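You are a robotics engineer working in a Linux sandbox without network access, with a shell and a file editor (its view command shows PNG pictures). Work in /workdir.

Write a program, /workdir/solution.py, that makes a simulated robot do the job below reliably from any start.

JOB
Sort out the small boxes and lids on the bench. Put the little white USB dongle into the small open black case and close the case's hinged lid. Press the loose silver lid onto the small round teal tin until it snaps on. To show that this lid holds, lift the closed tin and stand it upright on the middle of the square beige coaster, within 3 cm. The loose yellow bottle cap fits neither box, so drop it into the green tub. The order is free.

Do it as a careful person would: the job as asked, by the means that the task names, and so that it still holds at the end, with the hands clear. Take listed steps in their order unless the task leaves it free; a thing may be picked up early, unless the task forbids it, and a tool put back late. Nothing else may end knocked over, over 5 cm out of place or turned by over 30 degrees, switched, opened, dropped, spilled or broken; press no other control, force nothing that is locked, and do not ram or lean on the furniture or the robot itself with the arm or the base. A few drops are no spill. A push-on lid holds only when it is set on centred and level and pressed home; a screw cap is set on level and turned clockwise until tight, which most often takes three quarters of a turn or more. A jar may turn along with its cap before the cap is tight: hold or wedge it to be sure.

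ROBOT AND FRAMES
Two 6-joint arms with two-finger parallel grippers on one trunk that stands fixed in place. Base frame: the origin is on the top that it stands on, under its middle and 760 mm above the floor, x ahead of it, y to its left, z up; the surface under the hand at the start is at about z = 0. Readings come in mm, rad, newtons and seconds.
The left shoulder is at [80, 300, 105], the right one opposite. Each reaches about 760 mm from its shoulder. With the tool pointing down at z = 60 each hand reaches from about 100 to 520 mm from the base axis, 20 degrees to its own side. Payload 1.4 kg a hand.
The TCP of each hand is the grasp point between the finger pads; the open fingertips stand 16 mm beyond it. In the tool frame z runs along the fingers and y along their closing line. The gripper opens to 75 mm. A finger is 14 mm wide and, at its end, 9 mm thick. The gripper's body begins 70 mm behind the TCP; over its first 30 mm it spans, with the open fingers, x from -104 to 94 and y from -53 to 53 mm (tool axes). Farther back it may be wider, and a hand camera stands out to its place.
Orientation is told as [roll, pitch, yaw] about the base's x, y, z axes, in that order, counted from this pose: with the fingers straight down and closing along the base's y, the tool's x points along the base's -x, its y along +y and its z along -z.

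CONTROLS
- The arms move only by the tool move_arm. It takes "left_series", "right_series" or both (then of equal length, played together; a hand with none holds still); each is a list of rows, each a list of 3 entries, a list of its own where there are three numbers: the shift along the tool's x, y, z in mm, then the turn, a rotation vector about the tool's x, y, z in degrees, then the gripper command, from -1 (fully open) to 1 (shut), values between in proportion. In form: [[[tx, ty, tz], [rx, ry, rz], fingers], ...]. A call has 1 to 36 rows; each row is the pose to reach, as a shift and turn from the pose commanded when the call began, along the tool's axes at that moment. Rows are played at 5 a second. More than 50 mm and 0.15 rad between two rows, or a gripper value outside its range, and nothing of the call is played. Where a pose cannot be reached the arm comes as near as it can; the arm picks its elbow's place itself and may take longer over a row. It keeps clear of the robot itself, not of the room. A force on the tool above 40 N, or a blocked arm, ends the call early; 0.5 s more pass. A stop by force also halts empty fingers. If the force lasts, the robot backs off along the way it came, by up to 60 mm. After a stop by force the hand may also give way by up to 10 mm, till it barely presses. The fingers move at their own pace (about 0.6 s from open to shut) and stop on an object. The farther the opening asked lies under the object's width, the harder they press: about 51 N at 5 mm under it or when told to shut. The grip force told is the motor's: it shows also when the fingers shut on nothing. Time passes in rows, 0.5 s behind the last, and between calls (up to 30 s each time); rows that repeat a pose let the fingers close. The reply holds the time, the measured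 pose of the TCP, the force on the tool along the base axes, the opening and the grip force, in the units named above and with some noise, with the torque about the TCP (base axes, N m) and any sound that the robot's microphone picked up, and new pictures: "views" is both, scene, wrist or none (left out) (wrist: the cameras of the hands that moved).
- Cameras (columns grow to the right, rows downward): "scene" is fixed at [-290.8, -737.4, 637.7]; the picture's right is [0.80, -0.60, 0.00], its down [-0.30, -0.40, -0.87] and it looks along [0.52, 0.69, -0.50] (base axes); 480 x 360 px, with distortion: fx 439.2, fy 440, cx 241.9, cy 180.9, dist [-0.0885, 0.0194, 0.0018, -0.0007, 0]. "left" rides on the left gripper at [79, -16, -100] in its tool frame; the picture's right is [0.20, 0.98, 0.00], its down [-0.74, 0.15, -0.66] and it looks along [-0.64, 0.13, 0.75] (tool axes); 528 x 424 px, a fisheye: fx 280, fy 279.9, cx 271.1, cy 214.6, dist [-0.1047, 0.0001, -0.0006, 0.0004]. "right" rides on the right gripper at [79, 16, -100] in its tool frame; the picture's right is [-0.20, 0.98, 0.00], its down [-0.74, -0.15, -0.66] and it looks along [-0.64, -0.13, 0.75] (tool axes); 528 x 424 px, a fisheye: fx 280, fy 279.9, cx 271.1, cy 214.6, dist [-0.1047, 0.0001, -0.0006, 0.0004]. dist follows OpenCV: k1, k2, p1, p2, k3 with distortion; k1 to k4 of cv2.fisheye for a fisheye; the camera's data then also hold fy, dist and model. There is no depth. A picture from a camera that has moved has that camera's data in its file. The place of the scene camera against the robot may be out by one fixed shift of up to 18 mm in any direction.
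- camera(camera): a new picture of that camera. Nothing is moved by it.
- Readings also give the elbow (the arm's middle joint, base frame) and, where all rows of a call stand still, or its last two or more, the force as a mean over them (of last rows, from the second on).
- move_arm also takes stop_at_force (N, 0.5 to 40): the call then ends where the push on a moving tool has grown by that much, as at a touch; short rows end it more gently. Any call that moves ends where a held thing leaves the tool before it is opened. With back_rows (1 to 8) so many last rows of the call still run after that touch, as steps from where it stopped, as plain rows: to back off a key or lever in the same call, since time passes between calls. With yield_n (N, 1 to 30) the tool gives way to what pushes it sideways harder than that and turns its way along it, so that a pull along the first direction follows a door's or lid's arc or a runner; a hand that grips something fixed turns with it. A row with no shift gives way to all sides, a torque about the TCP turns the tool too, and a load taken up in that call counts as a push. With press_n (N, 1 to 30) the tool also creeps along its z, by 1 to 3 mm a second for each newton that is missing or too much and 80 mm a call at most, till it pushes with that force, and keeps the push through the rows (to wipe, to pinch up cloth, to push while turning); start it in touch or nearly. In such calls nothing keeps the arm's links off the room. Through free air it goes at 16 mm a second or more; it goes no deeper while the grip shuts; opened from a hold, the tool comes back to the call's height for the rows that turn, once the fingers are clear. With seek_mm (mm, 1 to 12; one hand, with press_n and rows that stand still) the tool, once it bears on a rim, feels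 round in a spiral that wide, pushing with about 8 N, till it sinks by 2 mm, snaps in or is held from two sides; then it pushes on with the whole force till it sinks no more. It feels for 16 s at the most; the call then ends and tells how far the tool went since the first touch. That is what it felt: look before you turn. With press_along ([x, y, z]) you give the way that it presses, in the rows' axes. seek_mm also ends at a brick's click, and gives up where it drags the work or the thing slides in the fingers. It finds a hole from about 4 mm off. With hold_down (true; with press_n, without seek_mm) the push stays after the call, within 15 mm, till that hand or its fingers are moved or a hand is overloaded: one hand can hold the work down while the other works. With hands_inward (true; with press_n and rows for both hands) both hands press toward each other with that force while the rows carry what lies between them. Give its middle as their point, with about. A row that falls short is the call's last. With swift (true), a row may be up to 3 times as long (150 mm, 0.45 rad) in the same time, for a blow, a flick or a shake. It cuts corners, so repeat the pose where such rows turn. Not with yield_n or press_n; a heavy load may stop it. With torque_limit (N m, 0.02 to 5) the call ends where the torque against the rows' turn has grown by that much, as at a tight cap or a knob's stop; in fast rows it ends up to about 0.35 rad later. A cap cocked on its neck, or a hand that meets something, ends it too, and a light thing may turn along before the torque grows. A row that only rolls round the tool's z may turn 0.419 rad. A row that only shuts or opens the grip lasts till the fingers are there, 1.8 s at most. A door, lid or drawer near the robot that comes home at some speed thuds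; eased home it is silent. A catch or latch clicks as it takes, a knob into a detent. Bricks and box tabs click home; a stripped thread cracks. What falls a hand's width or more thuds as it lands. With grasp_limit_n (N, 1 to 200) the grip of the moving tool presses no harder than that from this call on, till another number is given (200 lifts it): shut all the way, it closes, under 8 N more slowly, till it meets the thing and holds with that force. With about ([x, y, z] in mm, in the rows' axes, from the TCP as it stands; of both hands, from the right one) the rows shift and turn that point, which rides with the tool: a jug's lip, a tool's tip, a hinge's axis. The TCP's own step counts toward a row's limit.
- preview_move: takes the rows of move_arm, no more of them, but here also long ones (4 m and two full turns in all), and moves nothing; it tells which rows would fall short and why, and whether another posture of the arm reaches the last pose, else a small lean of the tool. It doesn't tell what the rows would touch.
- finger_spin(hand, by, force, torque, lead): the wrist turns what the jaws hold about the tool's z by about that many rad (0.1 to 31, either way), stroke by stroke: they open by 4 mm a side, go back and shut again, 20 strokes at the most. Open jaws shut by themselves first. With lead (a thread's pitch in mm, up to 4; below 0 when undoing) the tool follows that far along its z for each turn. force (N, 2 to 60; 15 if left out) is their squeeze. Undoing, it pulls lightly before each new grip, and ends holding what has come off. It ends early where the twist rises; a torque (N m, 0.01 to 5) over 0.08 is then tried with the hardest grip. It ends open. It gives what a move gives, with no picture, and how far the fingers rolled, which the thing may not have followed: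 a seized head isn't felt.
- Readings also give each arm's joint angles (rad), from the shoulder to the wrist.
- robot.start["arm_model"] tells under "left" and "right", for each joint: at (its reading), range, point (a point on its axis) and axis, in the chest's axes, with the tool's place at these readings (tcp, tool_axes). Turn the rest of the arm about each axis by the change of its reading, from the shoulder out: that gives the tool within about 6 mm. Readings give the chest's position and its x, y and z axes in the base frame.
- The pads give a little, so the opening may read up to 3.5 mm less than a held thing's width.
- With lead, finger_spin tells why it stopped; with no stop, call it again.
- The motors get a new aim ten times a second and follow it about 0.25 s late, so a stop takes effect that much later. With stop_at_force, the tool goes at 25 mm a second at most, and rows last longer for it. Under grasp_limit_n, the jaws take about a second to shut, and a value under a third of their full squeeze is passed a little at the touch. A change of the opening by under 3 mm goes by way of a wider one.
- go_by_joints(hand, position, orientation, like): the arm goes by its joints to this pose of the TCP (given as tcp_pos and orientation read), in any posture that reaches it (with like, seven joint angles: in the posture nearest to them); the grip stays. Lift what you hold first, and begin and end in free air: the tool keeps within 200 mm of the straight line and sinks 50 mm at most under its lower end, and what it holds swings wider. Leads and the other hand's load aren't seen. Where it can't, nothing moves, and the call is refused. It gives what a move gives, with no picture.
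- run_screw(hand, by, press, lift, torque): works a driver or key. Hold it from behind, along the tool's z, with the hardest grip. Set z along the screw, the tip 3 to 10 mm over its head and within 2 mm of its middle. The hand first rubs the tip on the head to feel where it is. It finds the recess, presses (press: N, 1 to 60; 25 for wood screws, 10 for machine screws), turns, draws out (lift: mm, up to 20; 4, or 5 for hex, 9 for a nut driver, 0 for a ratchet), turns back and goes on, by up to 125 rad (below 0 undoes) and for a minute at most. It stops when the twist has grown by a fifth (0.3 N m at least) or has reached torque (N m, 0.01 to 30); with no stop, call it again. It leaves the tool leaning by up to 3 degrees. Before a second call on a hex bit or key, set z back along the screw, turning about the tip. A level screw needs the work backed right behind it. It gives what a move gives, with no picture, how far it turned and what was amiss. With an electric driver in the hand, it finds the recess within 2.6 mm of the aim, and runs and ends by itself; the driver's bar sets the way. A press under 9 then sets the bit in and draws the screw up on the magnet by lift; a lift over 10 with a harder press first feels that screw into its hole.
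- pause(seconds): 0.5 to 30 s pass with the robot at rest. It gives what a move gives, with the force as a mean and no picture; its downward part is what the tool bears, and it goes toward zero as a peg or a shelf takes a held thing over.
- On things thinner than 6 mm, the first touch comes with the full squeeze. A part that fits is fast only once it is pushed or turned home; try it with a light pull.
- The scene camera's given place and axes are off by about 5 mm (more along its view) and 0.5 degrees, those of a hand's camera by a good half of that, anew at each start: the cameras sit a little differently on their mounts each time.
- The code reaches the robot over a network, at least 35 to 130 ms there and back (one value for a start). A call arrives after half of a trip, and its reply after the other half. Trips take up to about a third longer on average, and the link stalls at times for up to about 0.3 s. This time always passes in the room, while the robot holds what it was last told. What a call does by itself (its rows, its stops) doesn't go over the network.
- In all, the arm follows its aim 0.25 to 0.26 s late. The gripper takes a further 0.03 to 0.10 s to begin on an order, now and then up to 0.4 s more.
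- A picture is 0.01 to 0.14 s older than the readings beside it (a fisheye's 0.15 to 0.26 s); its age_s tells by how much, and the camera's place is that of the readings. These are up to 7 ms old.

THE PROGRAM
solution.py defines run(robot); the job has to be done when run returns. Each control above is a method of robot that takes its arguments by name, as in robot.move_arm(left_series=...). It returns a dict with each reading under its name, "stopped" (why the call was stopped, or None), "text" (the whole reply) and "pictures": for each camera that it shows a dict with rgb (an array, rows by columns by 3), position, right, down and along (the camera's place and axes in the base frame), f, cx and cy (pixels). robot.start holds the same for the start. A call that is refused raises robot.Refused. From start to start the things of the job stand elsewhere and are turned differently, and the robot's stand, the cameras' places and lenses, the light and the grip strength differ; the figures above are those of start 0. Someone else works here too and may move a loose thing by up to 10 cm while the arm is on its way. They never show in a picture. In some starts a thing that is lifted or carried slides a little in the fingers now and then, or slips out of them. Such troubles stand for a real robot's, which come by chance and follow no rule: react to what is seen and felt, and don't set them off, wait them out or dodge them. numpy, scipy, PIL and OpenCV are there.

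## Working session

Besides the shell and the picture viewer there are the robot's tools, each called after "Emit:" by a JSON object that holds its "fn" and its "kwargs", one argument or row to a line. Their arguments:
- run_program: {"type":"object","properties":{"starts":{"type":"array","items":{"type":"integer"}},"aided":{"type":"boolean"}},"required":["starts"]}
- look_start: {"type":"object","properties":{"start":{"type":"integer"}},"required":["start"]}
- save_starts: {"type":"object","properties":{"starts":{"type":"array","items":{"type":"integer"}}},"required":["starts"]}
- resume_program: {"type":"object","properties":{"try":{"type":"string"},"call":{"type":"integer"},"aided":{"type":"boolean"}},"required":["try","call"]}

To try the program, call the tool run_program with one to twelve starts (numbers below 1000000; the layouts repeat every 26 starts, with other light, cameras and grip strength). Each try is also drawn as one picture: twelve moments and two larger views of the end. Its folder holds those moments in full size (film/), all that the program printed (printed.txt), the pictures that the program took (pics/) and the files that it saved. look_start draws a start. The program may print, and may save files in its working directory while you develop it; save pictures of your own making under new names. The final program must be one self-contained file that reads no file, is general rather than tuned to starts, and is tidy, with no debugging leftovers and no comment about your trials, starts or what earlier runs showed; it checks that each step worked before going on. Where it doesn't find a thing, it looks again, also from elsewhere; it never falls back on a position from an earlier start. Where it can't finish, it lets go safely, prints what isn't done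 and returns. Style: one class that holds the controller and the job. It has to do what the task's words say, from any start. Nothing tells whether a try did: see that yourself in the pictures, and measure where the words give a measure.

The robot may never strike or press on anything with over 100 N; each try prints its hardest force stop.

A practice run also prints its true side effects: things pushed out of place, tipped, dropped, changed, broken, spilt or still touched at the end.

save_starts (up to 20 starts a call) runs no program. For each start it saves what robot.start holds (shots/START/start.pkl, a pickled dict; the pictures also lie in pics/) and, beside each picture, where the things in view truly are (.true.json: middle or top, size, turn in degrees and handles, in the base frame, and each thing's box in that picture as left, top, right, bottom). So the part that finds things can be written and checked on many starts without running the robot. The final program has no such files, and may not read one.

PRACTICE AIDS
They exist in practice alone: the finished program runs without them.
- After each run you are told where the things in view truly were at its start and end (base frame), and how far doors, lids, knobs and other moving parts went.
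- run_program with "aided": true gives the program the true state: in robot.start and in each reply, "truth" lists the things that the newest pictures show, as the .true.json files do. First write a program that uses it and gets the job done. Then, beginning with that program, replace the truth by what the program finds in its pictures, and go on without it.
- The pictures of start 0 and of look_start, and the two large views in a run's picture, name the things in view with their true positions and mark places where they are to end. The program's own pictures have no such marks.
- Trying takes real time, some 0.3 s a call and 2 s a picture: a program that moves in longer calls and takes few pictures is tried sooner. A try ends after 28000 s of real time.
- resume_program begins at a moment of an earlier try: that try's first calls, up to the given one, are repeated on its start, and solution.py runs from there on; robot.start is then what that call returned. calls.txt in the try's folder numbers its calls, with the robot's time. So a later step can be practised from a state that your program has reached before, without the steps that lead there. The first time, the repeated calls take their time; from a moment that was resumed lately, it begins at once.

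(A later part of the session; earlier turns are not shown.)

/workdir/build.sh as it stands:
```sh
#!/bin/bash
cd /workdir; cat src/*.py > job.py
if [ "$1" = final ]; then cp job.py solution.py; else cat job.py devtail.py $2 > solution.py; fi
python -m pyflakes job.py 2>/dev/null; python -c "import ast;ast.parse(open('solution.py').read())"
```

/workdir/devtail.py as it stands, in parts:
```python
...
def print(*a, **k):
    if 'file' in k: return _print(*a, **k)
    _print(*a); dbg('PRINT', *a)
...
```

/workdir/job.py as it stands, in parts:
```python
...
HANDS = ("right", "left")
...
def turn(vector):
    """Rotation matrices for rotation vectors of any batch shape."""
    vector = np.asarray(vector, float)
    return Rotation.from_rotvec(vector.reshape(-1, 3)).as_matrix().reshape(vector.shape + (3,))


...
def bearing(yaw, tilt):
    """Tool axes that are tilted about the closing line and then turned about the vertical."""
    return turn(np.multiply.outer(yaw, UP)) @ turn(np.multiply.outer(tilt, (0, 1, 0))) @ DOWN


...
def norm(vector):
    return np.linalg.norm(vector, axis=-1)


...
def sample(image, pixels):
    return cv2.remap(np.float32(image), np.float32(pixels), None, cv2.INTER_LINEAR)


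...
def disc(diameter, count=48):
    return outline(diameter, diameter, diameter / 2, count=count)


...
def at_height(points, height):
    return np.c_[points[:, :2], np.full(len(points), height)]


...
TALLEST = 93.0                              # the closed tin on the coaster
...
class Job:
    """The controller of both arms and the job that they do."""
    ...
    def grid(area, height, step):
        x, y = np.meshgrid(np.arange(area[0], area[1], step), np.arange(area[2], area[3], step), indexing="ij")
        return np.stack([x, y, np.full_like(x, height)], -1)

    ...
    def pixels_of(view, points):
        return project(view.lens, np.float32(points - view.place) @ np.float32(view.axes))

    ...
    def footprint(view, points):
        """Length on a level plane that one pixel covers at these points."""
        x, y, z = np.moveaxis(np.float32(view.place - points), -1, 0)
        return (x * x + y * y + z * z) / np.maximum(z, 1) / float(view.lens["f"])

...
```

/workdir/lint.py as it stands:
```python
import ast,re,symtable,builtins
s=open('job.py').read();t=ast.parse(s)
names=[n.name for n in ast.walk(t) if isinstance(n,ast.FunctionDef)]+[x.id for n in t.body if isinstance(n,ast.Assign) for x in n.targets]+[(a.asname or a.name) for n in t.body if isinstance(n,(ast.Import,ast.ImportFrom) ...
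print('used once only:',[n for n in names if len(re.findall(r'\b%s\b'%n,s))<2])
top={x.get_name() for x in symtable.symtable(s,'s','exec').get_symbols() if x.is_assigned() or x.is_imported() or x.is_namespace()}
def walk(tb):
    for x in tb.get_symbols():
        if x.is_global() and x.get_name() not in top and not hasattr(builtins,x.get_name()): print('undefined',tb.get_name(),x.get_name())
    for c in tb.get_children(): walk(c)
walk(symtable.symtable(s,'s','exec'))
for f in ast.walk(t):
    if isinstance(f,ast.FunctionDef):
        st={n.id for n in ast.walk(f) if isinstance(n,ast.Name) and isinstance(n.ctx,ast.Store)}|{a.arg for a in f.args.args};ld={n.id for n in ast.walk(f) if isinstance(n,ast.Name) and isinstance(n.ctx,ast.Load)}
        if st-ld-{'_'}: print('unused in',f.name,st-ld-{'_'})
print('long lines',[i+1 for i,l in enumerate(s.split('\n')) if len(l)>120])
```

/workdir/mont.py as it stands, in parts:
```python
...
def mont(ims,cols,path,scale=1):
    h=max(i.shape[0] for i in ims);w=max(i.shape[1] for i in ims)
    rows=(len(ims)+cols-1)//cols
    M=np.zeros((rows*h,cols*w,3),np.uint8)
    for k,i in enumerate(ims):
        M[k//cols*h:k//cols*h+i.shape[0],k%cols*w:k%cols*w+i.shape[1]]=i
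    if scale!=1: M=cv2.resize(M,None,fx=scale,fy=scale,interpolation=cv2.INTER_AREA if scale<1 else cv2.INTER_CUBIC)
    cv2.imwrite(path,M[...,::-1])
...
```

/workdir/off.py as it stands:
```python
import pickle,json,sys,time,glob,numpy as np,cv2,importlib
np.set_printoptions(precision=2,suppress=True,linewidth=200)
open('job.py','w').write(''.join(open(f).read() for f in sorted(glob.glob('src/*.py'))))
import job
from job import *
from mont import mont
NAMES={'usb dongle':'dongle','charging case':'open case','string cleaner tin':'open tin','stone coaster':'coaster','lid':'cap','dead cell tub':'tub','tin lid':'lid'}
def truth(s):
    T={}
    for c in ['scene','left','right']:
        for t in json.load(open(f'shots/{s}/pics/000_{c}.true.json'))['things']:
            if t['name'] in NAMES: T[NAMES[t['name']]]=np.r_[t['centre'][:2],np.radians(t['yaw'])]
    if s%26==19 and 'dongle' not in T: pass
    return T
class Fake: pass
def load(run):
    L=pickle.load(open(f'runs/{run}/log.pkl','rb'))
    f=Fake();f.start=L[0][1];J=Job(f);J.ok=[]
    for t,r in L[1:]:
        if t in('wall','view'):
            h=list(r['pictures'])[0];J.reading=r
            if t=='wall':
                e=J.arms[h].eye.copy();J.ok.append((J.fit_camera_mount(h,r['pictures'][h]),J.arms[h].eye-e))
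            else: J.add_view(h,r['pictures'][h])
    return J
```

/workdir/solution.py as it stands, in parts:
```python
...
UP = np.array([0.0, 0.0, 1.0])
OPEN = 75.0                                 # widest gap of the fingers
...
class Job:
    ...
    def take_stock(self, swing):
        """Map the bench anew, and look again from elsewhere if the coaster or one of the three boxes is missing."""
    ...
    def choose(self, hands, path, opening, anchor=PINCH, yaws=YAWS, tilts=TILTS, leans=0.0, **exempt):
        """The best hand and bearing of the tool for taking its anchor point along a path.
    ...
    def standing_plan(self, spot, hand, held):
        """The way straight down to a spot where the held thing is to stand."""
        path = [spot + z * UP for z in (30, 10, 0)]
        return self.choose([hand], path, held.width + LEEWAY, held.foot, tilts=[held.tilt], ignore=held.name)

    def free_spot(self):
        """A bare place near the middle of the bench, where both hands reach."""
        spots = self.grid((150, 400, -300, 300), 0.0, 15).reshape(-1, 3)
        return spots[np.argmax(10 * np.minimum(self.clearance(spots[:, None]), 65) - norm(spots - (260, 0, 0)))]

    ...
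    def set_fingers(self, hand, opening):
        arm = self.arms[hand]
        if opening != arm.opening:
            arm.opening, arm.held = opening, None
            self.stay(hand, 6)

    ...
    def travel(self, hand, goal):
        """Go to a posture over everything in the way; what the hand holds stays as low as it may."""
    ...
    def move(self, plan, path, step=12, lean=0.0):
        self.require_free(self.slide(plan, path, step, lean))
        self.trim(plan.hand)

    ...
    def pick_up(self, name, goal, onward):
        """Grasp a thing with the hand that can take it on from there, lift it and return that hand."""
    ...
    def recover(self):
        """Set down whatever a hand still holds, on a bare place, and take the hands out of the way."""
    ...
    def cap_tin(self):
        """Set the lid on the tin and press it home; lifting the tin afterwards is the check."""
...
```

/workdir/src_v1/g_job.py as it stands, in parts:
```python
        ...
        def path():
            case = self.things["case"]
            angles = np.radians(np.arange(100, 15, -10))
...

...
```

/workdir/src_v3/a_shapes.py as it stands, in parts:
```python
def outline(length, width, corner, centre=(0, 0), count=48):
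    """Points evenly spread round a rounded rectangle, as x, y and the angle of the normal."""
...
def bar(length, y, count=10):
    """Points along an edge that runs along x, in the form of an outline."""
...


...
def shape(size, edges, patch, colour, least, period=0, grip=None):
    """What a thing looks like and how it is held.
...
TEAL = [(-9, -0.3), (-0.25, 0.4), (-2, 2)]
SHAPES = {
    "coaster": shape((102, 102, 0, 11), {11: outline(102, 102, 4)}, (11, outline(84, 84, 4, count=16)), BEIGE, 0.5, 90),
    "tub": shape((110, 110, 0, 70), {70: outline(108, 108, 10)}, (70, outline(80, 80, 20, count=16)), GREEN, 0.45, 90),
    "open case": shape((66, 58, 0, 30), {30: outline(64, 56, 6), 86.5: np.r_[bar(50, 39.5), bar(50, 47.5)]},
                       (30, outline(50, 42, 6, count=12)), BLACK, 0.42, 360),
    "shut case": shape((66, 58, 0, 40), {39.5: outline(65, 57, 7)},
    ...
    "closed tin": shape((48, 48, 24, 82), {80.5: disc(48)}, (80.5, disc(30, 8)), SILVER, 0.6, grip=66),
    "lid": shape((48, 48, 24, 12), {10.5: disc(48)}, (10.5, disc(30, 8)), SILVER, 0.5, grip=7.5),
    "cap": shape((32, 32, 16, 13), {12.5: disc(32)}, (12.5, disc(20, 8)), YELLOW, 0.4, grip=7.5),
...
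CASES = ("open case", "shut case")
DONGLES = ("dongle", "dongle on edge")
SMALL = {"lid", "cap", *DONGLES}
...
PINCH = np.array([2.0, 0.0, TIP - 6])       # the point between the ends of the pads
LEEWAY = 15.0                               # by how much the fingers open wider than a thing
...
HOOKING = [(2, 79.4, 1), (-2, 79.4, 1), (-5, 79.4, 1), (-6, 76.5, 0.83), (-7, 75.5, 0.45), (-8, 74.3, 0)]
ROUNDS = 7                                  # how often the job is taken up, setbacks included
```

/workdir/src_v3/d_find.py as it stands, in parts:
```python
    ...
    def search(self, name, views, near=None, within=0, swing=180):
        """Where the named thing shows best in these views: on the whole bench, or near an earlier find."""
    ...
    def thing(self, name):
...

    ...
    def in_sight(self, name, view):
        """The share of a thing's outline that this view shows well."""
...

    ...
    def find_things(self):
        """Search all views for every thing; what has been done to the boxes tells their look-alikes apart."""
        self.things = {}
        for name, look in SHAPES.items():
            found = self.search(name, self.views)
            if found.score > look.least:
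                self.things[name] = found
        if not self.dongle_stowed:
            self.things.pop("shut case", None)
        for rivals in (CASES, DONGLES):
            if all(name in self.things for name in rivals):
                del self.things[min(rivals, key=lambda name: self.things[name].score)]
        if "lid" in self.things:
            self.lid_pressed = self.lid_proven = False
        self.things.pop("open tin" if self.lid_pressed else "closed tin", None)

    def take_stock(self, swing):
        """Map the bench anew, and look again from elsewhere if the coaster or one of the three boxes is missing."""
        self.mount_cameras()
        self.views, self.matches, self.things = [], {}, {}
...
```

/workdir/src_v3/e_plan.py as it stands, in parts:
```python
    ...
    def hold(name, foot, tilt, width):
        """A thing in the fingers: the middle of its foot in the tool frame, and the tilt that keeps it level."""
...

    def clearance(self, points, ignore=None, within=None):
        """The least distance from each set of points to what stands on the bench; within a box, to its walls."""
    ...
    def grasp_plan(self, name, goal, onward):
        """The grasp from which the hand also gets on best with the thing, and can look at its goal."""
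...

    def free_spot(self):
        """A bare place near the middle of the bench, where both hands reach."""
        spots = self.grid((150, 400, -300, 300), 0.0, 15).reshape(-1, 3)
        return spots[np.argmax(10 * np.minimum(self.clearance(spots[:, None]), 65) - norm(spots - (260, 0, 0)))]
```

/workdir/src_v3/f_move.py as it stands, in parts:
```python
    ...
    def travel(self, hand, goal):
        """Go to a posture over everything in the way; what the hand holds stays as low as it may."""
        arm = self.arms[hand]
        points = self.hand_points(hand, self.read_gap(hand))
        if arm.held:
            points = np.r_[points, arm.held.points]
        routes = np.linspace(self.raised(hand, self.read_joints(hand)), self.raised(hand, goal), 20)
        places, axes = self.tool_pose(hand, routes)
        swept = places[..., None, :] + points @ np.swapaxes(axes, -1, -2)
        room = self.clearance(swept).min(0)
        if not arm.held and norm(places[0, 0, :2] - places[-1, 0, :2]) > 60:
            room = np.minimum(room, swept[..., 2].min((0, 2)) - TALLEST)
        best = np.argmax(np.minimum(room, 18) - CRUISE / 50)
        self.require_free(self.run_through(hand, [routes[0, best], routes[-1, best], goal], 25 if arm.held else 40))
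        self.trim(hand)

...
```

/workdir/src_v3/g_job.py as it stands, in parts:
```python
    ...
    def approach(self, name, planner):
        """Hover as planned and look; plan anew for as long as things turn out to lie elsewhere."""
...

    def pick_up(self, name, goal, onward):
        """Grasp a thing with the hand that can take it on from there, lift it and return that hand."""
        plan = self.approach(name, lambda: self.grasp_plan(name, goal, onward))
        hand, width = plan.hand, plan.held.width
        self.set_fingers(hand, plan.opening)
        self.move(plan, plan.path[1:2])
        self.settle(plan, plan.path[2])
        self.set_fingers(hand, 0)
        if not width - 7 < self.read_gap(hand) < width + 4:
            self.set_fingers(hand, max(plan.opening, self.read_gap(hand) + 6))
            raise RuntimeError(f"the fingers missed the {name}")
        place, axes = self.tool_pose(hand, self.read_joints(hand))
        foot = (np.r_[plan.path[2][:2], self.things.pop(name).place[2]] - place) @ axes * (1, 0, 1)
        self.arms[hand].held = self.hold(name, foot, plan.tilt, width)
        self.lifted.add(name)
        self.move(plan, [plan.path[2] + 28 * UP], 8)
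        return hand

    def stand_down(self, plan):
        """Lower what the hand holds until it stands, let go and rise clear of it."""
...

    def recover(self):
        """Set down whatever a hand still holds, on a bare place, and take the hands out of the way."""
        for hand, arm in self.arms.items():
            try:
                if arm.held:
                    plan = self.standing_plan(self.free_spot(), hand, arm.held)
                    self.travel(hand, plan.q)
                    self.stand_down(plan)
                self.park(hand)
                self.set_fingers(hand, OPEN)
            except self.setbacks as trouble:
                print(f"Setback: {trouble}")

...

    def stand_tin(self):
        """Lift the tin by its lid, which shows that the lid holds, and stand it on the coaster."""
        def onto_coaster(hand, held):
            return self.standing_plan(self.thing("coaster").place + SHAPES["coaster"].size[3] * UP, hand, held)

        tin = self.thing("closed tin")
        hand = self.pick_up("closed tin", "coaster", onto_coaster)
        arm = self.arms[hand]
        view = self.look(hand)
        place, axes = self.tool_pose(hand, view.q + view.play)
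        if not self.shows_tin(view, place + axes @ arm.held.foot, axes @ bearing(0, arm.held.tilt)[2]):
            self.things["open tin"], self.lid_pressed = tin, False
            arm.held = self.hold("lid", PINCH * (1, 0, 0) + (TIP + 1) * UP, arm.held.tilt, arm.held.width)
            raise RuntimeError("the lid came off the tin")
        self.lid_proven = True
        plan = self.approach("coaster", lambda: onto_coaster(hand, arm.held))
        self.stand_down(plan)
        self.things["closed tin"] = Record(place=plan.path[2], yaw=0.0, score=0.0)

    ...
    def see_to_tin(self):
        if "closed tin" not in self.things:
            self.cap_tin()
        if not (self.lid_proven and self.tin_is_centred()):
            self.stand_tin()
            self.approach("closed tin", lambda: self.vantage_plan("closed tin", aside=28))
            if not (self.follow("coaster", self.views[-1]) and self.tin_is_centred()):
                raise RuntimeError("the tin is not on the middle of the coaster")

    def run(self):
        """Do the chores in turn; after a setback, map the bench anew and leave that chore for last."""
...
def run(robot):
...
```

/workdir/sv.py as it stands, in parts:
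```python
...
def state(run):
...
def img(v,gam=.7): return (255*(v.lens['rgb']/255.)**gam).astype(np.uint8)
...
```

View /workdir/v/a.png

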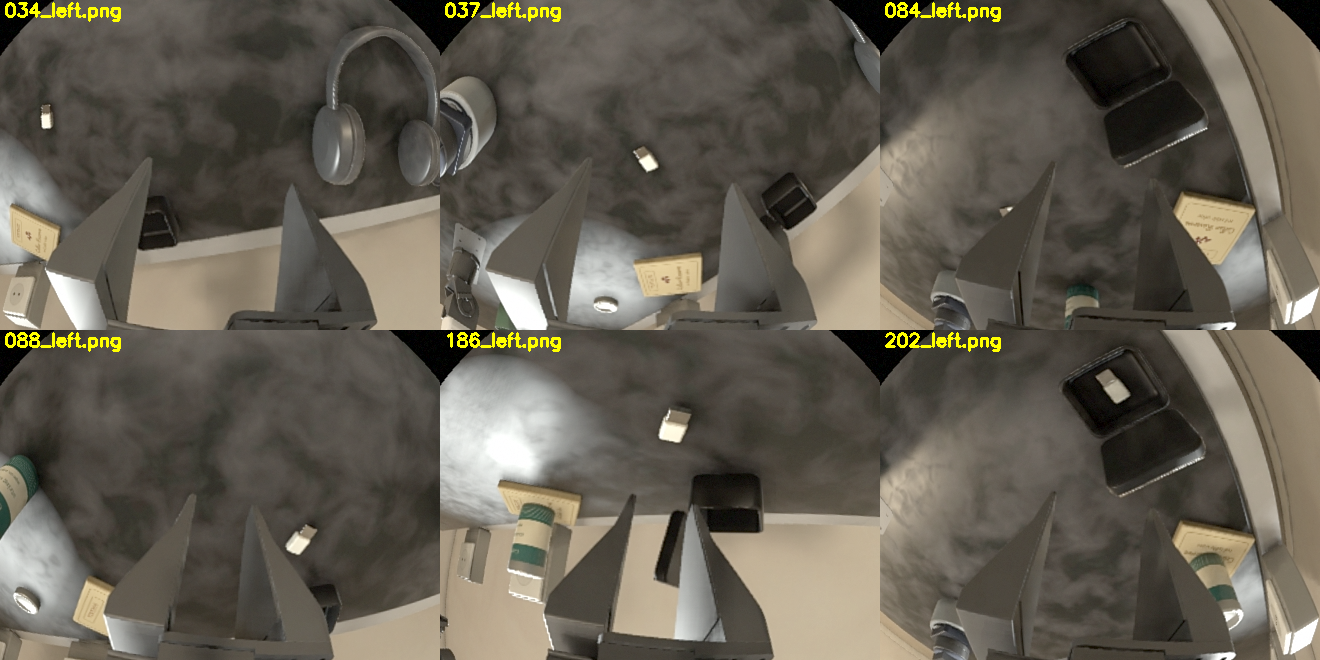

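```bash
cd /workdir && cp solution.py final_v3.py; ls -la runs/033_start6[49]/ | grep -v '^d' ; ls runs/033_start64/pics | wc -l; cat > x13.py <<'E'

def EXPERIMENT(J):
    """Practice only: tip the closed tin over on a bare place, then let the program go on."""
    rng = np.random.default_rng(int(abs(J.reading['left_tcp_pos'][1]) * 10 + J.reading['right_tcp_pos'][2] * 1000))
    J.take_stock(0); J.cap_tin()
    hand = J.pick_up("closed tin", "coaster", lambda hand, held: J.standing_plan(J.free_spot(), hand, held))
    arm = J.arms[hand]
    spot = J.free_spot()
    for _ in range(30):
        plan = J.choose([hand], [spot + z * UP for z in (30, 18)], 63, arm.held.foot, yaws=[rng.uniform(0, 6.28)], tilts=[arm.held.tilt], leans=[0, -.6])
        if plan.merit > 0: break
    J.travel(hand, plan.q); J.move(plan, plan.path[1:], 8, -.6); J.set_fingers(hand, OPEN); J.move(plan, [spot + 70 * UP], 12, -.6)
    J.recover()
    AFTER(J)
def AFTER(J):
    J.take_stock(0)
E
./build.sh dev x13.py
```

```text
runs/033_start64/:
total 230644
-rw-r--r--   1 agent agent     11024 Jan  1  1970 calls.txt
-rw-r--r--   1 agent agent     71604 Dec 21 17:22 debug.txt
-rw-r--r--   1 agent agent   1307745 Jan  1  1970 film.png
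-rw-r--r--   1 agent agent       306 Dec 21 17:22 printed.txt
-rw-r--r--   1 agent agent     71079 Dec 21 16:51 solution.py
-rw-r--r--   1 agent agent 234664657 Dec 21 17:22 state.pkl

runs/033_start69/:
total 230680
-rw-r--r--   1 agent agent     10876 Jan  1  1970 calls.txt
-rw-r--r--   1 agent agent     70715 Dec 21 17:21 debug.txt
-rw-r--r--   1 agent agent   1268778 Jan  1  1970 film.png
-rw-r--r--   1 agent agent       306 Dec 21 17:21 printed.txt
-rw-r--r--   1 agent agent     71079 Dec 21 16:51 solution.py
-rw-r--r--   1 agent agent 234740529 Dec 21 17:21 state.pkl
426
```

```bash
cd /workdir && cat > t35.py <<'E'
from sv import *
ims=[]
for r,p in (('033_start64',(230,-132,24)),('033_start69',(215,-50,24))):
    J=state(r);p=np.array(p,float)
    keep=dict(views=J.views[-48:],things=J.things,arms=J.arms,reading=J.log[-1][2])
    for v in keep['views']: v.grain=None
    pickle.dump(keep,open('v/%s.pkl'%r,'wb'))
    V=J.views[-48:]
    sc=[(sample(v.clear,J.pixels_of(v,p+at_height(disc(110,12),0))[None]).mean()/J.footprint(v,p)**.5,i) for i,v in enumerate(V)]
    for _,i in sorted(sc)[::-1][:3]:
        v=V[i];G=J.grid((p[0]-70,p[0]+70,p[1]-70,p[1]+70),44.,.35);im=np.uint8(sample(img(v),J.pixels_of(v,G)));cv2.putText(im,'%s %d'%(r,i),(5,20),0,.6,(255,255,0));ims.append(im)
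    del J,V,keep
mont(ims,3,'v/a.png',1)
E
python t35.py
```

```text
(no output)
```

View /workdir/v/a.png

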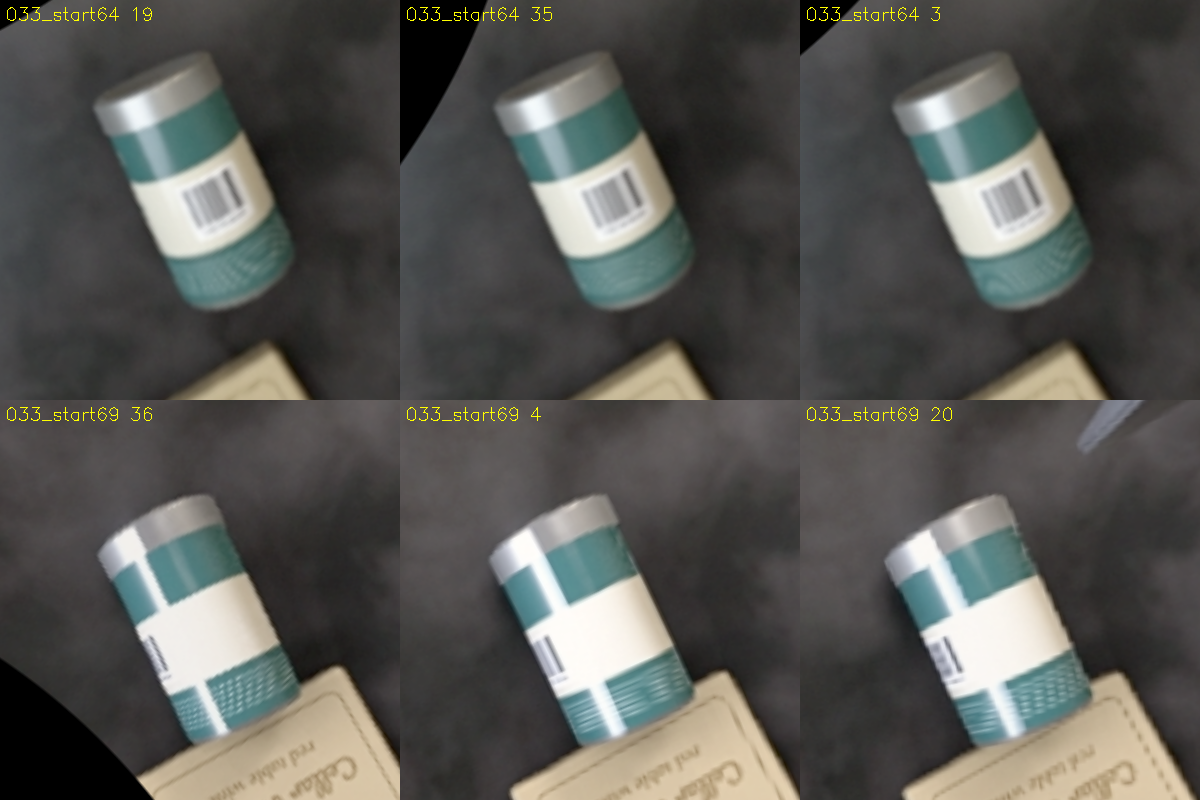

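```bash
cd /workdir && python - <<'E'
def sub(p,a,b):
    s=open(p).read();assert s.count(a)==1,(p,a,s.count(a));open(p,'w').write(s.replace(a,b))
sub('src/a_shapes.py','''    "lid": shape(''','''    "lying tin": shape((48, 82, 0, 48),
                       {24: outline(47, 82, 1), 45.5: np.concatenate([bar(20, y, 8) for y in (-21, 9, 29, 41, 41)])},
                       (45.5, np.r_[bar(20, -31), bar(20, 19)]), TEAL, 0.45, 360, grip=24),
    "lid": shape(''')
sub('src/a_shapes.py','''DONGLES = (''','''TINS = ("open tin", "closed tin", "lying tin")
DONGLES = (''')
sub('src/a_shapes.py','''ROUNDS = 7''','''RIGHTING = np.radians(36)                   # the tilt at which a lying tin is grasped
ROUNDS = 7''')
sub('src/d_find.py','''        for rivals in (CASES, DONGLES):
            if all(name in self.things for name in rivals):
                del self.things[min(rivals, key=lambda name: self.things[name].score)]
        if "lid" in self.things:
            self.lid_pressed = self.lid_proven = False
        self.things.pop("open tin" if self.lid_pressed else "closed tin", None)
''','''        if "lid" in self.things:
            self.lid_pressed = self.lid_proven = False
        self.things.pop("open tin" if self.lid_pressed else "closed tin", None)
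        for rivals in (CASES, TINS, DONGLES):
            for name in sorted(self.things.keys() & rivals, key=lambda name: self.things[name].score)[:-1]:
                del self.things[name]
''')
sub('src/e_plan.py','''    def free_spot(self):''','''    def righting_plan(self):
        """A slanted grasp across the lying tin, from which a quarter turn about the closing line stands it up."""
        tin, look = self.thing("lying tin"), SHAPES["lying tin"]
        width, length = look.size[:2]
        spot = tin.place + turn(UP * tin.yaw) @ (0, RIGHTING_GRIP - length / 2, 0)
        path = [spot + z * UP for z in (85, 65, look.grip)]
        options = []
        for hand, side in product(HANDS, (1, -1)):
            plan = self.choose([hand], path, width + LEEWAY, yaws=[tin.yaw + side * np.pi / 2],
                               tilts=[side * RIGHTING], ignore="lying tin")
            upright = side * (RIGHTING - np.pi / 2)
            plan.held = self.hold("closed tin", PINCH - RIGHTING_GRIP * bearing(0, upright)[2], upright, width - 2)
            options.append(plan)
        return max(options, key=lambda plan: plan.merit + self.standing_plan(self.free_spot(), plan.hand, plan.held).merit)

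    def free_spot(self):''')
sub('src/a_shapes.py','''ROUNDS = 7''','''RIGHTING_GRIP = 60.0                        # and how far from its foot
ROUNDS = 7''')
E
cat > t36.py <<'E'
from sv import *
for r in sys.argv[1:]:
    J=Job.__new__(Job);J.__dict__.update(pickle.load(open('v/%s.pkl'%r,'rb')));ALL=J.views;n='lying tin'
    for k in (3,2,1):
        V=ALL[-16*k:][:16];o=[]
        for m in TINS:
            t=J.search(m,V);o.append('%s %.2f@%d,%d,%d yaw %.0f'%(m,t.score,*t.place,np.degrees(t.yaw)))
        J.things[n]=t
        f=J.search(n,V,Record(place=t.place,yaw=t.yaw+np.pi),20,12)
        print(r,o,'flipped %.2f'%f.score,flush=True)
    for i,v in enumerate(V):
        s=J.in_sight(n,v)
        if s>.6: u=J.search(n,[v],t,8,12);print('   ',i,'%.2f'%s,u.place,'%.0f %.2f'%(np.degrees(u.yaw),u.score))
    for m in TINS[:2]: J.things.pop(m,None)
    p=J.righting_plan();q=J.standing_plan(J.free_spot(),p.hand,p.held)
    print(p.hand,np.degrees(p.tilt),p.merit,p.room,p.q,'stand',q.merit,q.room,q.q,q.path[-1])
E
python t36.py 033_start64 033_start69
```

```text
033_start64 ['open tin 0.39@156,325,0 yaw 0', 'closed tin 0.41@325,459,0 yaw 0', 'lying tin 0.68@226,-133,0 yaw 115'] flipped 0.48
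033_start64 ['open tin 0.37@132,279,0 yaw 0', 'closed tin 0.35@332,-391,0 yaw 0', 'lying tin 0.67@226,-132,0 yaw 115'] flipped 0.48
033_start64 ['open tin 0.41@369,494,0 yaw 0', 'closed tin 0.40@144,-322,0 yaw 0', 'lying tin 0.66@227,-132,0 yaw 115'] flipped 0.47
    1 0.80 [ 227.6 -134.3    0. ] 114 0.57
    2 1.00 [ 226.9 -132.1    0. ] 115 0.71
    3 1.00 [ 227.3 -131.6    0. ] 115 0.76
    5 1.00 [ 226.9 -132.5    0. ] 114 0.65
    12 1.00 [ 227.6 -132.7    0. ] 113 0.64
right -36.0 1.2838230254002447 14.67539717580185 [ 0.97 -0.61  2.42  0.72  1.86  0.43] stand 0.7091234426081178 54.15924036751635 [ 1.46  0.67  1.47  1.43  2.41 -0.98] [255.   0.   0.]
033_start69 ['open tin 0.35@305,444,0 yaw 0', 'closed tin 0.38@299,440,0 yaw 0', 'lying tin 0.62@220,-47,0 yaw 116'] flipped 0.47
033_start69 ['open tin 0.33@130,483,0 yaw 0', 'closed tin 0.35@134,481,0 yaw 0', 'lying tin 0.57@220,-47,0 yaw 116'] flipped 0.44
033_start69 ['open tin 0.36@129,-284,0 yaw 0', 'closed tin 0.46@107,-243,0 yaw 0', 'lying tin 0.61@220,-47,0 yaw 116'] flipped 0.49
    3 1.00 [221.6 -47.7   0. ] 117 0.62
    4 1.00 [220.1 -47.3   0. ] 115 0.74
    5 0.62 [222.3 -46.9   0. ] 115 0.38
    12 0.63 [221.2 -48.4   0. ] 115 0.30
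right -36.0 1.5000746387131547 41.05560342183218 [ 1.18 -0.27  2.23  0.7   1.98  0.63] stand 0.5221632590924195 26.71464806893229 [ 1.6   0.76  1.3   1.46  2.47 -1.11] [210.  75.   0.]
```

```bash
cd /workdir && python - <<'E'
def sub(p,a,b):
    s=open(p).read();assert s.count(a)==1,(p,a,s.count(a));open(p,'w').write(s.replace(a,b))
g='src/g_job.py'
sub(g,'''    def pick_up(self, name, goal, onward):
        """Grasp a thing with the hand that can take it on from there, lift it and return that hand."""
        plan = self.approach(name, lambda: self.grasp_plan(name, goal, onward))
        hand, width = plan.hand, plan.held.width
''','''    def pinch(self, name, plan):
        """Go down round a thing, shut the fingers and check that they stop at its width."""
        hand, width = plan.hand, plan.held.width
''')
sub(g,'''            raise RuntimeError(f"the fingers missed the {name}")
        place, axes''','''            raise RuntimeError(f"the fingers missed the {name}")

    def pick_up(self, name, goal, onward):
        """Grasp a thing with the hand that can take it on from there, lift it and return that hand."""
        plan = self.approach(name, lambda: self.grasp_plan(name, goal, onward))
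        self.pinch(name, plan)
        hand = plan.hand
        place, axes''')
sub(g,'self.hold(name, foot, plan.tilt, width)','self.hold(name, foot, plan.tilt, plan.held.width)')
sub(g,'''    def recover(self):
        """Set down whatever a hand still holds, on a bare place, and take the hands out of the way."""
''','''    def set_aside(self, hand):
        """Stand what the hand holds on a bare place, and return that place."""
        plan = self.standing_plan(self.free_spot(), hand, self.arms[hand].held)
        self.travel(hand, plan.q)
        self.stand_down(plan)
        return plan.path[-1]

    def recover(self):
        """Set down whatever a hand still holds, and take the hands out of the way."""
''')
sub(g,'''                    plan = self.standing_plan(self.free_spot(), hand, arm.held)
                    self.travel(hand, plan.q)
                    self.stand_down(plan)
''','''                    self.set_aside(hand)
''')
sub(g,'''    def stand_tin(self):''','''    def right_tin(self):
        """Stand a toppled tin up again; the next look at it is the check."""
        plan = self.approach("lying tin", self.righting_plan)
        self.pinch("lying tin", plan)
        del self.things["lying tin"]
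        self.arms[plan.hand].held = plan.held
        self.move(plan, [plan.path[2] + RIGHTING_GRIP * UP], 8)
        place = self.set_aside(plan.hand)
        self.things["closed tin" if self.lid_pressed else "open tin"] = Record(place=place, yaw=0.0, score=0.0)

    def stand_tin(self):''')
sub(g,'''        if "closed tin" not in self.things:
            self.cap_tin()''','''        if "lying tin" in self.things:
            self.right_tin()
        if "closed tin" not in self.things:
            self.cap_tin()''')
sub('src/f_move.py','''        room = self.clearance(swept).min(0)
        if not arm.held and norm(places[0, 0, :2] - places[-1, 0, :2]) > 60:
            room = np.minimum(room, swept[..., 2].min((0, 2)) - TALLEST)
''','''        floor = TALLEST if not arm.held and norm(places[0, 0, :2] - places[-1, 0, :2]) > 60 else 0
        room = np.minimum(self.clearance(swept).min(0), swept[..., 2].min((0, 2)) - floor)
''')
sub('src/e_plan.py','''            options.append(plan)
        return max(options, key=lambda plan: plan.merit + self.standing_plan(self.free_spot(), plan.hand, plan.held).merit)
''','''            plan.merit += min(self.standing_plan(self.free_spot(), hand, plan.held).merit, 0)
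            options.append(plan)
        return max(options, key=lambda plan: plan.merit)
''')
sub('x13.py','''def AFTER(J):
    J.take_stock(0)
''','''def AFTER(J):
    J.see_to_cap = J.see_to_case = lambda: None
    J.run()
''')
E
./build.sh dev x13.py; python lint.py
```

```text
used once only: ['__init__']
unused in finger_points {'self'}
long lines []
```

Emit:
{"fn": "run_program", "kwargs": {
  "starts": [64,69,72,75,57]
}}

```text
start 64: the program crashed; ended at 394 s after 143 calls; force stops 0; side effects: none; picture: runs/038_start64/film.png
truly, at the start (base frame, mm): usb dongle middle [186.0, -4.0, 4.0], turned 16.0 degrees; charging case middle [346.0, 144.0, 15.0], turned 146.0 degrees; charging case lid middle [324.0, 111.0, 58.0], turned to 100.0 degrees (shut 0.0, open 100.0); string cleaner tin middle [106.0, -122.0, 39.0], turned -73.0 degrees; stone coaster middle [380.0, -112.0, 6.0], turned -57.0 degrees; lid middle [250.0, -310.0, 7.0], turned 0.0 degrees; dead cell tub middle [337.0, -423.0, 35.0], turned -14.0 degrees; tin lid middle [350.0, -230.0, 6.0], turned 0.0 degrees; headphones middle [270.0, 430.0, 37.0], turned 80.0 degrees; pen pot middle [380.0, 590.0, 49.0], turned 0.0 degrees; marker pen middle [50.0, 530.0, 9.0], turned 70.0 degrees
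truly, at the end (base frame, mm): charging case middle [346.0, 144.0, 15.0], turned 146.0 degrees; charging case lid middle [324.0, 111.0, 58.0], turned to 100.0 degrees (shut 0.0, open 100.0); string cleaner tin middle [380.0, -112.0, 50.0], turned -156.0 degrees; stone coaster middle [380.0, -112.0, 6.0], turned -57.0 degrees; lid middle [250.0, -310.0, 7.0], turned 0.0 degrees; dead cell tub middle [337.0, -423.0, 35.0], turned -14.0 degrees; headphones middle [270.0, 430.0, 37.0], turned 80.0 degrees; pen pot middle [380.0, 590.0, 49.0], turned 0.0 degrees; tin lid middle [380.0, -112.0, 87.0], turned -130.0 degrees; marker pen middle [50.0, 530.0, 9.0], turned 70.0 degrees; tumbler middle [150.0, 750.0, 46.0], turned 0.0 degrees
truly, parts that move: charging case lid turns from 0 (shut) to 100 (open) degrees: 100 at the start, 100 to 100 on the way, 100 at the end
Traceback (most recent call last):
  File "solution.py", line 1348, in run
    pickle.dump(({k: v for k, v in job.__dict__.items() if k != 'robot'}, spy.log), open('state.pkl', 'wb'))
    ~~~~~~~~~~~^^^^^^^^^^^^^^^^^^^^^^^^^^^^^^^^^^^^^^^^^^^^^^^^^^^^^^^^^^^^^^^^^^^^^^^^^^^^^^^^^^^^^^^^^^^^^
AttributeError: Can't get local object 'AFTER.<locals>.<lambda>'

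start 69: the program crashed; ended at 605 s after 222 calls; force stops 0; side effects: none; picture: runs/038_start69/film.png
truly, at the start (base frame, mm): charging case middle [431.0, 217.0, 15.0], turned 75.0 degrees; charging case lid middle [393.0, 227.0, 58.0], turned to 100.0 degrees (shut 0.0, open 100.0); string cleaner tin middle [143.0, -150.0, 39.0], turned -53.0 degrees; stone coaster middle [304.0, -9.0, 6.0], turned -61.0 degrees; lid middle [250.0, -210.0, 7.0], turned 0.0 degrees; dead cell tub middle [355.0, -323.0, 35.0], turned 15.0 degrees; tin lid middle [350.0, -130.0, 6.0], turned 0.0 degrees; headphones middle [270.0, 530.0, 37.0], turned 80.0 degrees; pen pot middle [380.0, 690.0, 49.0], turned 0.0 degrees
truly, at the end (base frame, mm): usb dongle middle [165.0, 112.0, 4.0], turned -64.0 degrees; charging case middle [431.0, 217.0, 15.0], turned 75.0 degrees; charging case lid middle [393.0, 227.0, 58.0], turned to 100.0 degrees (shut 0.0, open 100.0); string cleaner tin middle [302.0, -10.0, 50.0], turned 91.0 degrees; stone coaster middle [304.0, -9.0, 6.0], turned -61.0 degrees; lid middle [250.0, -210.0, 7.0], turned 0.0 degrees; dead cell tub middle [355.0, -323.0, 35.0], turned 15.0 degrees; headphones middle [270.0, 530.0, 37.0], turned 80.0 degrees; pen pot middle [380.0, 690.0, 49.0], turned 0.0 degrees; marker pen middle [50.0, 630.0, 9.0], turned 70.0 degrees; tin lid middle [302.0, -10.0, 87.0], turned 141.0 degrees
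truly, parts that move: charging case lid turns from 0 (shut) to 100 (open) degrees: 100 at the start, 100 to 100 on the way, 100 at the end
Setback: the lid came off the tin
Traceback (most recent call last):
  File "solution.py", line 1348, in run
    pickle.dump(({k: v for k, v in job.__dict__.items() if k != 'robot'}, spy.log), open('state.pkl', 'wb'))
    ~~~~~~~~~~~^^^^^^^^^^^^^^^^^^^^^^^^^^^^^^^^^^^^^^^^^^^^^^^^^^^^^^^^^^^^^^^^^^^^^^^^^^^^^^^^^^^^^^^^^^^^^
AttributeError: Can't get local object 'AFTER.<locals>.<lambda>'

start 72: the program crashed; ended at 939 s after 316 calls; force stops 0; side effects: string tin tipped; picture: runs/038_start72/film.png
truly, at the start (base frame, mm): usb dongle middle [284.0, 113.0, 4.0], turned -4.0 degrees; charging case middle [280.0, 180.0, 15.0], turned -47.0 degrees; charging case lid middle [309.0, 207.0, 58.0], turned to 100.0 degrees (shut 0.0, open 100.0); string cleaner tin middle [209.0, -163.0, 39.0], turned 26.0 degrees; stone coaster middle [347.0, 3.0, 6.0], turned 81.0 degrees; lid middle [250.0, -310.0, 7.0], turned 0.0 degrees; dead cell tub middle [398.0, -347.0, 35.0], turned -11.0 degrees; tin lid middle [350.0, -230.0, 6.0], turned 0.0 degrees; headphones middle [270.0, 430.0, 37.0], turned 80.0 degrees; pen pot middle [380.0, 590.0, 49.0], turned 0.0 degrees; marker pen middle [50.0, 530.0, 9.0], turned 70.0 degrees
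truly, at the end (base frame, mm): usb dongle middle [284.0, 113.0, 4.0], turned -4.0 degrees; charging case middle [280.0, 180.0, 15.0], turned -47.0 degrees; charging case lid middle [309.0, 207.0, 58.0], turned to 100.0 degrees (shut 0.0, open 100.0); string cleaner tin middle [184.0, 0.0, 24.0], turned -80.0 degrees; stone coaster middle [347.0, 3.0, 6.0], turned 81.0 degrees; lid middle [250.0, -310.0, 7.0], turned 0.0 degrees; dead cell tub middle [398.0, -347.0, 35.0], turned -11.0 degrees; headphones middle [270.0, 430.0, 37.0], turned 80.0 degrees; pen pot middle [380.0, 590.0, 49.0], turned 0.0 degrees; marker pen middle [50.0, 530.0, 9.0], turned 70.0 degrees; tumbler middle [150.0, 750.0, 46.0], turned 0.0 degrees; tin lid middle [147.0, -3.0, 24.0], turned -85.0 degrees
truly, parts that move: charging case lid turns from 0 (shut) to 100 (open) degrees: 100 at the start, 100 to 100 on the way, 100 at the end
Setback: no hand gets at the lying tin
Setback: no hand gets at the lying tin
Setback: no hand gets at the lying tin
Setback: no hand gets at the lying tin
Setback: no hand gets at the lying tin
Setback: no hand gets at the lying tin
Setback: no hand gets at the lying tin
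Not done: the tin does not stand closed on the coaster.
Traceback (most recent call last):
  File "solution.py", line 1348, in run
    pickle.dump(({k: v for k, v in job.__dict__.items() if k != 'robot'}, spy.log), open('state.pkl', 'wb'))
    ~~~~~~~~~~~^^^^^^^^^^^^^^^^^^^^^^^^^^^^^^^^^^^^^^^^^^^^^^^^^^^^^^^^^^^^^^^^^^^^^^^^^^^^^^^^^^^^^^^^^^^^^
AttributeError: Can't get local object 'AFTER.<locals>.<lambda>'

start 75: the program ran to its end; ended at 195 s after 73 calls; force stops 0; side effects: string tin/cap is still touched; picture: runs/038_start75/film.png
truly, at the start (base frame, mm): usb dongle middle [180.0, 42.0, 4.0], turned 35.0 degrees; charging case middle [415.0, 247.0, 15.0], turned 49.0 degrees; charging case lid middle [385.0, 273.0, 58.0], turned to 100.0 degrees (shut 0.0, open 100.0); string cleaner tin middle [237.0, -194.0, 39.0], turned 106.0 degrees; stone coaster middle [292.0, -52.0, 6.0], turned -6.0 degrees; lid middle [250.0, -260.0, 7.0], turned 0.0 degrees; dead cell tub middle [345.0, -371.0, 35.0], turned -54.0 degrees; tin lid middle [350.0, -180.0, 6.0], turned 0.0 degrees; headphones middle [270.0, 480.0, 37.0], turned 80.0 degrees; pen pot middle [380.0, 640.0, 49.0], turned 0.0 degrees
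truly, at the end (base frame, mm): usb dongle middle [180.0, 42.0, 4.0], turned 35.0 degrees; charging case middle [415.0, 247.0, 15.0], turned 49.0 degrees; charging case lid middle [385.0, 273.0, 58.0], turned to 100.0 degrees (shut 0.0, open 100.0); string cleaner tin middle [297.0, 56.0, 70.0], turned 4.0 degrees; stone coaster middle [292.0, -52.0, 6.0], turned -6.0 degrees; lid middle [250.0, -260.0, 7.0], turned 0.0 degrees; dead cell tub middle [345.0, -371.0, 35.0], turned -54.0 degrees; tin lid middle [297.0, 56.0, 107.0], turned -160.0 degrees; headphones middle [270.0, 480.0, 37.0], turned 80.0 degrees; pen pot middle [380.0, 640.0, 49.0], turned 0.0 degrees; marker pen middle [50.0, 580.0, 9.0], turned 70.0 degrees
truly, parts that move: charging case lid turns from 0 (shut) to 100 (open) degrees: 100 at the start, 100 to 100 on the way, 100 at the end
Traceback (most recent call last):
  File "solution.py", line 1341, in run
    EXPERIMENT(job)
    ~~~~~~~~~~^^^^^
  File "solution.py", line 1360, in EXPERIMENT
    J.travel(hand, plan.q); J.move(plan, plan.path[1:], 8, -.6); J.set_fingers(hand, OPEN); J.move(plan, [spot + 70 * UP], 12, -.6)
    ~~~~~~~~^^^^^^^^^^^^^^
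  File "solution.py", line 976, in travel
    self.require_free(self.run_through(hand, [routes[0, best], routes[-1, best], goal], 25 if arm.held else 40))
    ~~~~~~~~~~~~~~~~~^^^^^^^^^^^^^^^^^^^^^^^^^^^^^^^^^^^^^^^^^^^^^^^^^^^^^^^^^^^^^^^^^^^^^^^^^^^^^^^^^^^^^^^^^^^
  File "solution.py", line 908, in require_free
    raise RuntimeError(f"a move was cut short: {stopped}")
RuntimeError: a move was cut short: right hand out of reach, approached as far as the arm can

start 57: the program crashed; ended at 708 s after 259 calls; force stops 0; side effects: none; picture: runs/038_start57/film.png
truly, at the start (base frame, mm): usb dongle middle [131.0, 91.0, 4.0], turned 122.0 degrees; charging case middle [355.0, 189.0, 15.0], turned 56.0 degrees; charging case lid middle [322.0, 211.0, 58.0], turned to 100.0 degrees (shut 0.0, open 100.0); string cleaner tin middle [256.0, 72.0, 39.0], turned 75.0 degrees; stone coaster middle [382.0, 14.0, 6.0], turned 34.0 degrees; lid middle [250.0, -210.0, 7.0], turned 0.0 degrees; dead cell tub middle [383.0, -246.0, 35.0], turned 178.0 degrees; tin lid middle [350.0, -130.0, 6.0], turned 0.0 degrees; headphones middle [270.0, 530.0, 37.0], turned 80.0 degrees; pen pot middle [380.0, 690.0, 49.0], turned 0.0 degrees
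truly, at the end (base frame, mm): usb dongle middle [131.0, 91.0, 4.0], turned 122.0 degrees; charging case middle [355.0, 189.0, 15.0], turned 56.0 degrees; charging case lid middle [322.0, 211.0, 58.0], turned to 100.0 degrees (shut 0.0, open 100.0); string cleaner tin middle [381.0, 16.0, 50.0], turned 108.0 degrees; stone coaster middle [382.0, 14.0, 6.0], turned 34.0 degrees; lid middle [250.0, -210.0, 7.0], turned 0.0 degrees; dead cell tub middle [383.0, -246.0, 35.0], turned 178.0 degrees; tin lid middle [381.0, 16.0, 87.0], turned -54.0 degrees; marker pen middle [50.0, 630.0, 9.0], turned 70.0 degrees
truly, parts that move: charging case lid turns from 0 (shut) to 100 (open) degrees: 100 at the start, 100 to 100 on the way, 100 at the end
Setback: the lying tin is not where it was
Setback: the lid came off the tin
Traceback (most recent call last):
  File "solution.py", line 1348, in run
    pickle.dump(({k: v for k, v in job.__dict__.items() if k != 'robot'}, spy.log), open('state.pkl', 'wb'))
    ~~~~~~~~~~~^^^^^^^^^^^^^^^^^^^^^^^^^^^^^^^^^^^^^^^^^^^^^^^^^^^^^^^^^^^^^^^^^^^^^^^^^^^^^^^^^^^^^^^^^^^^^
AttributeError: Can't get local object 'AFTER.<locals>.<lambda>'
```

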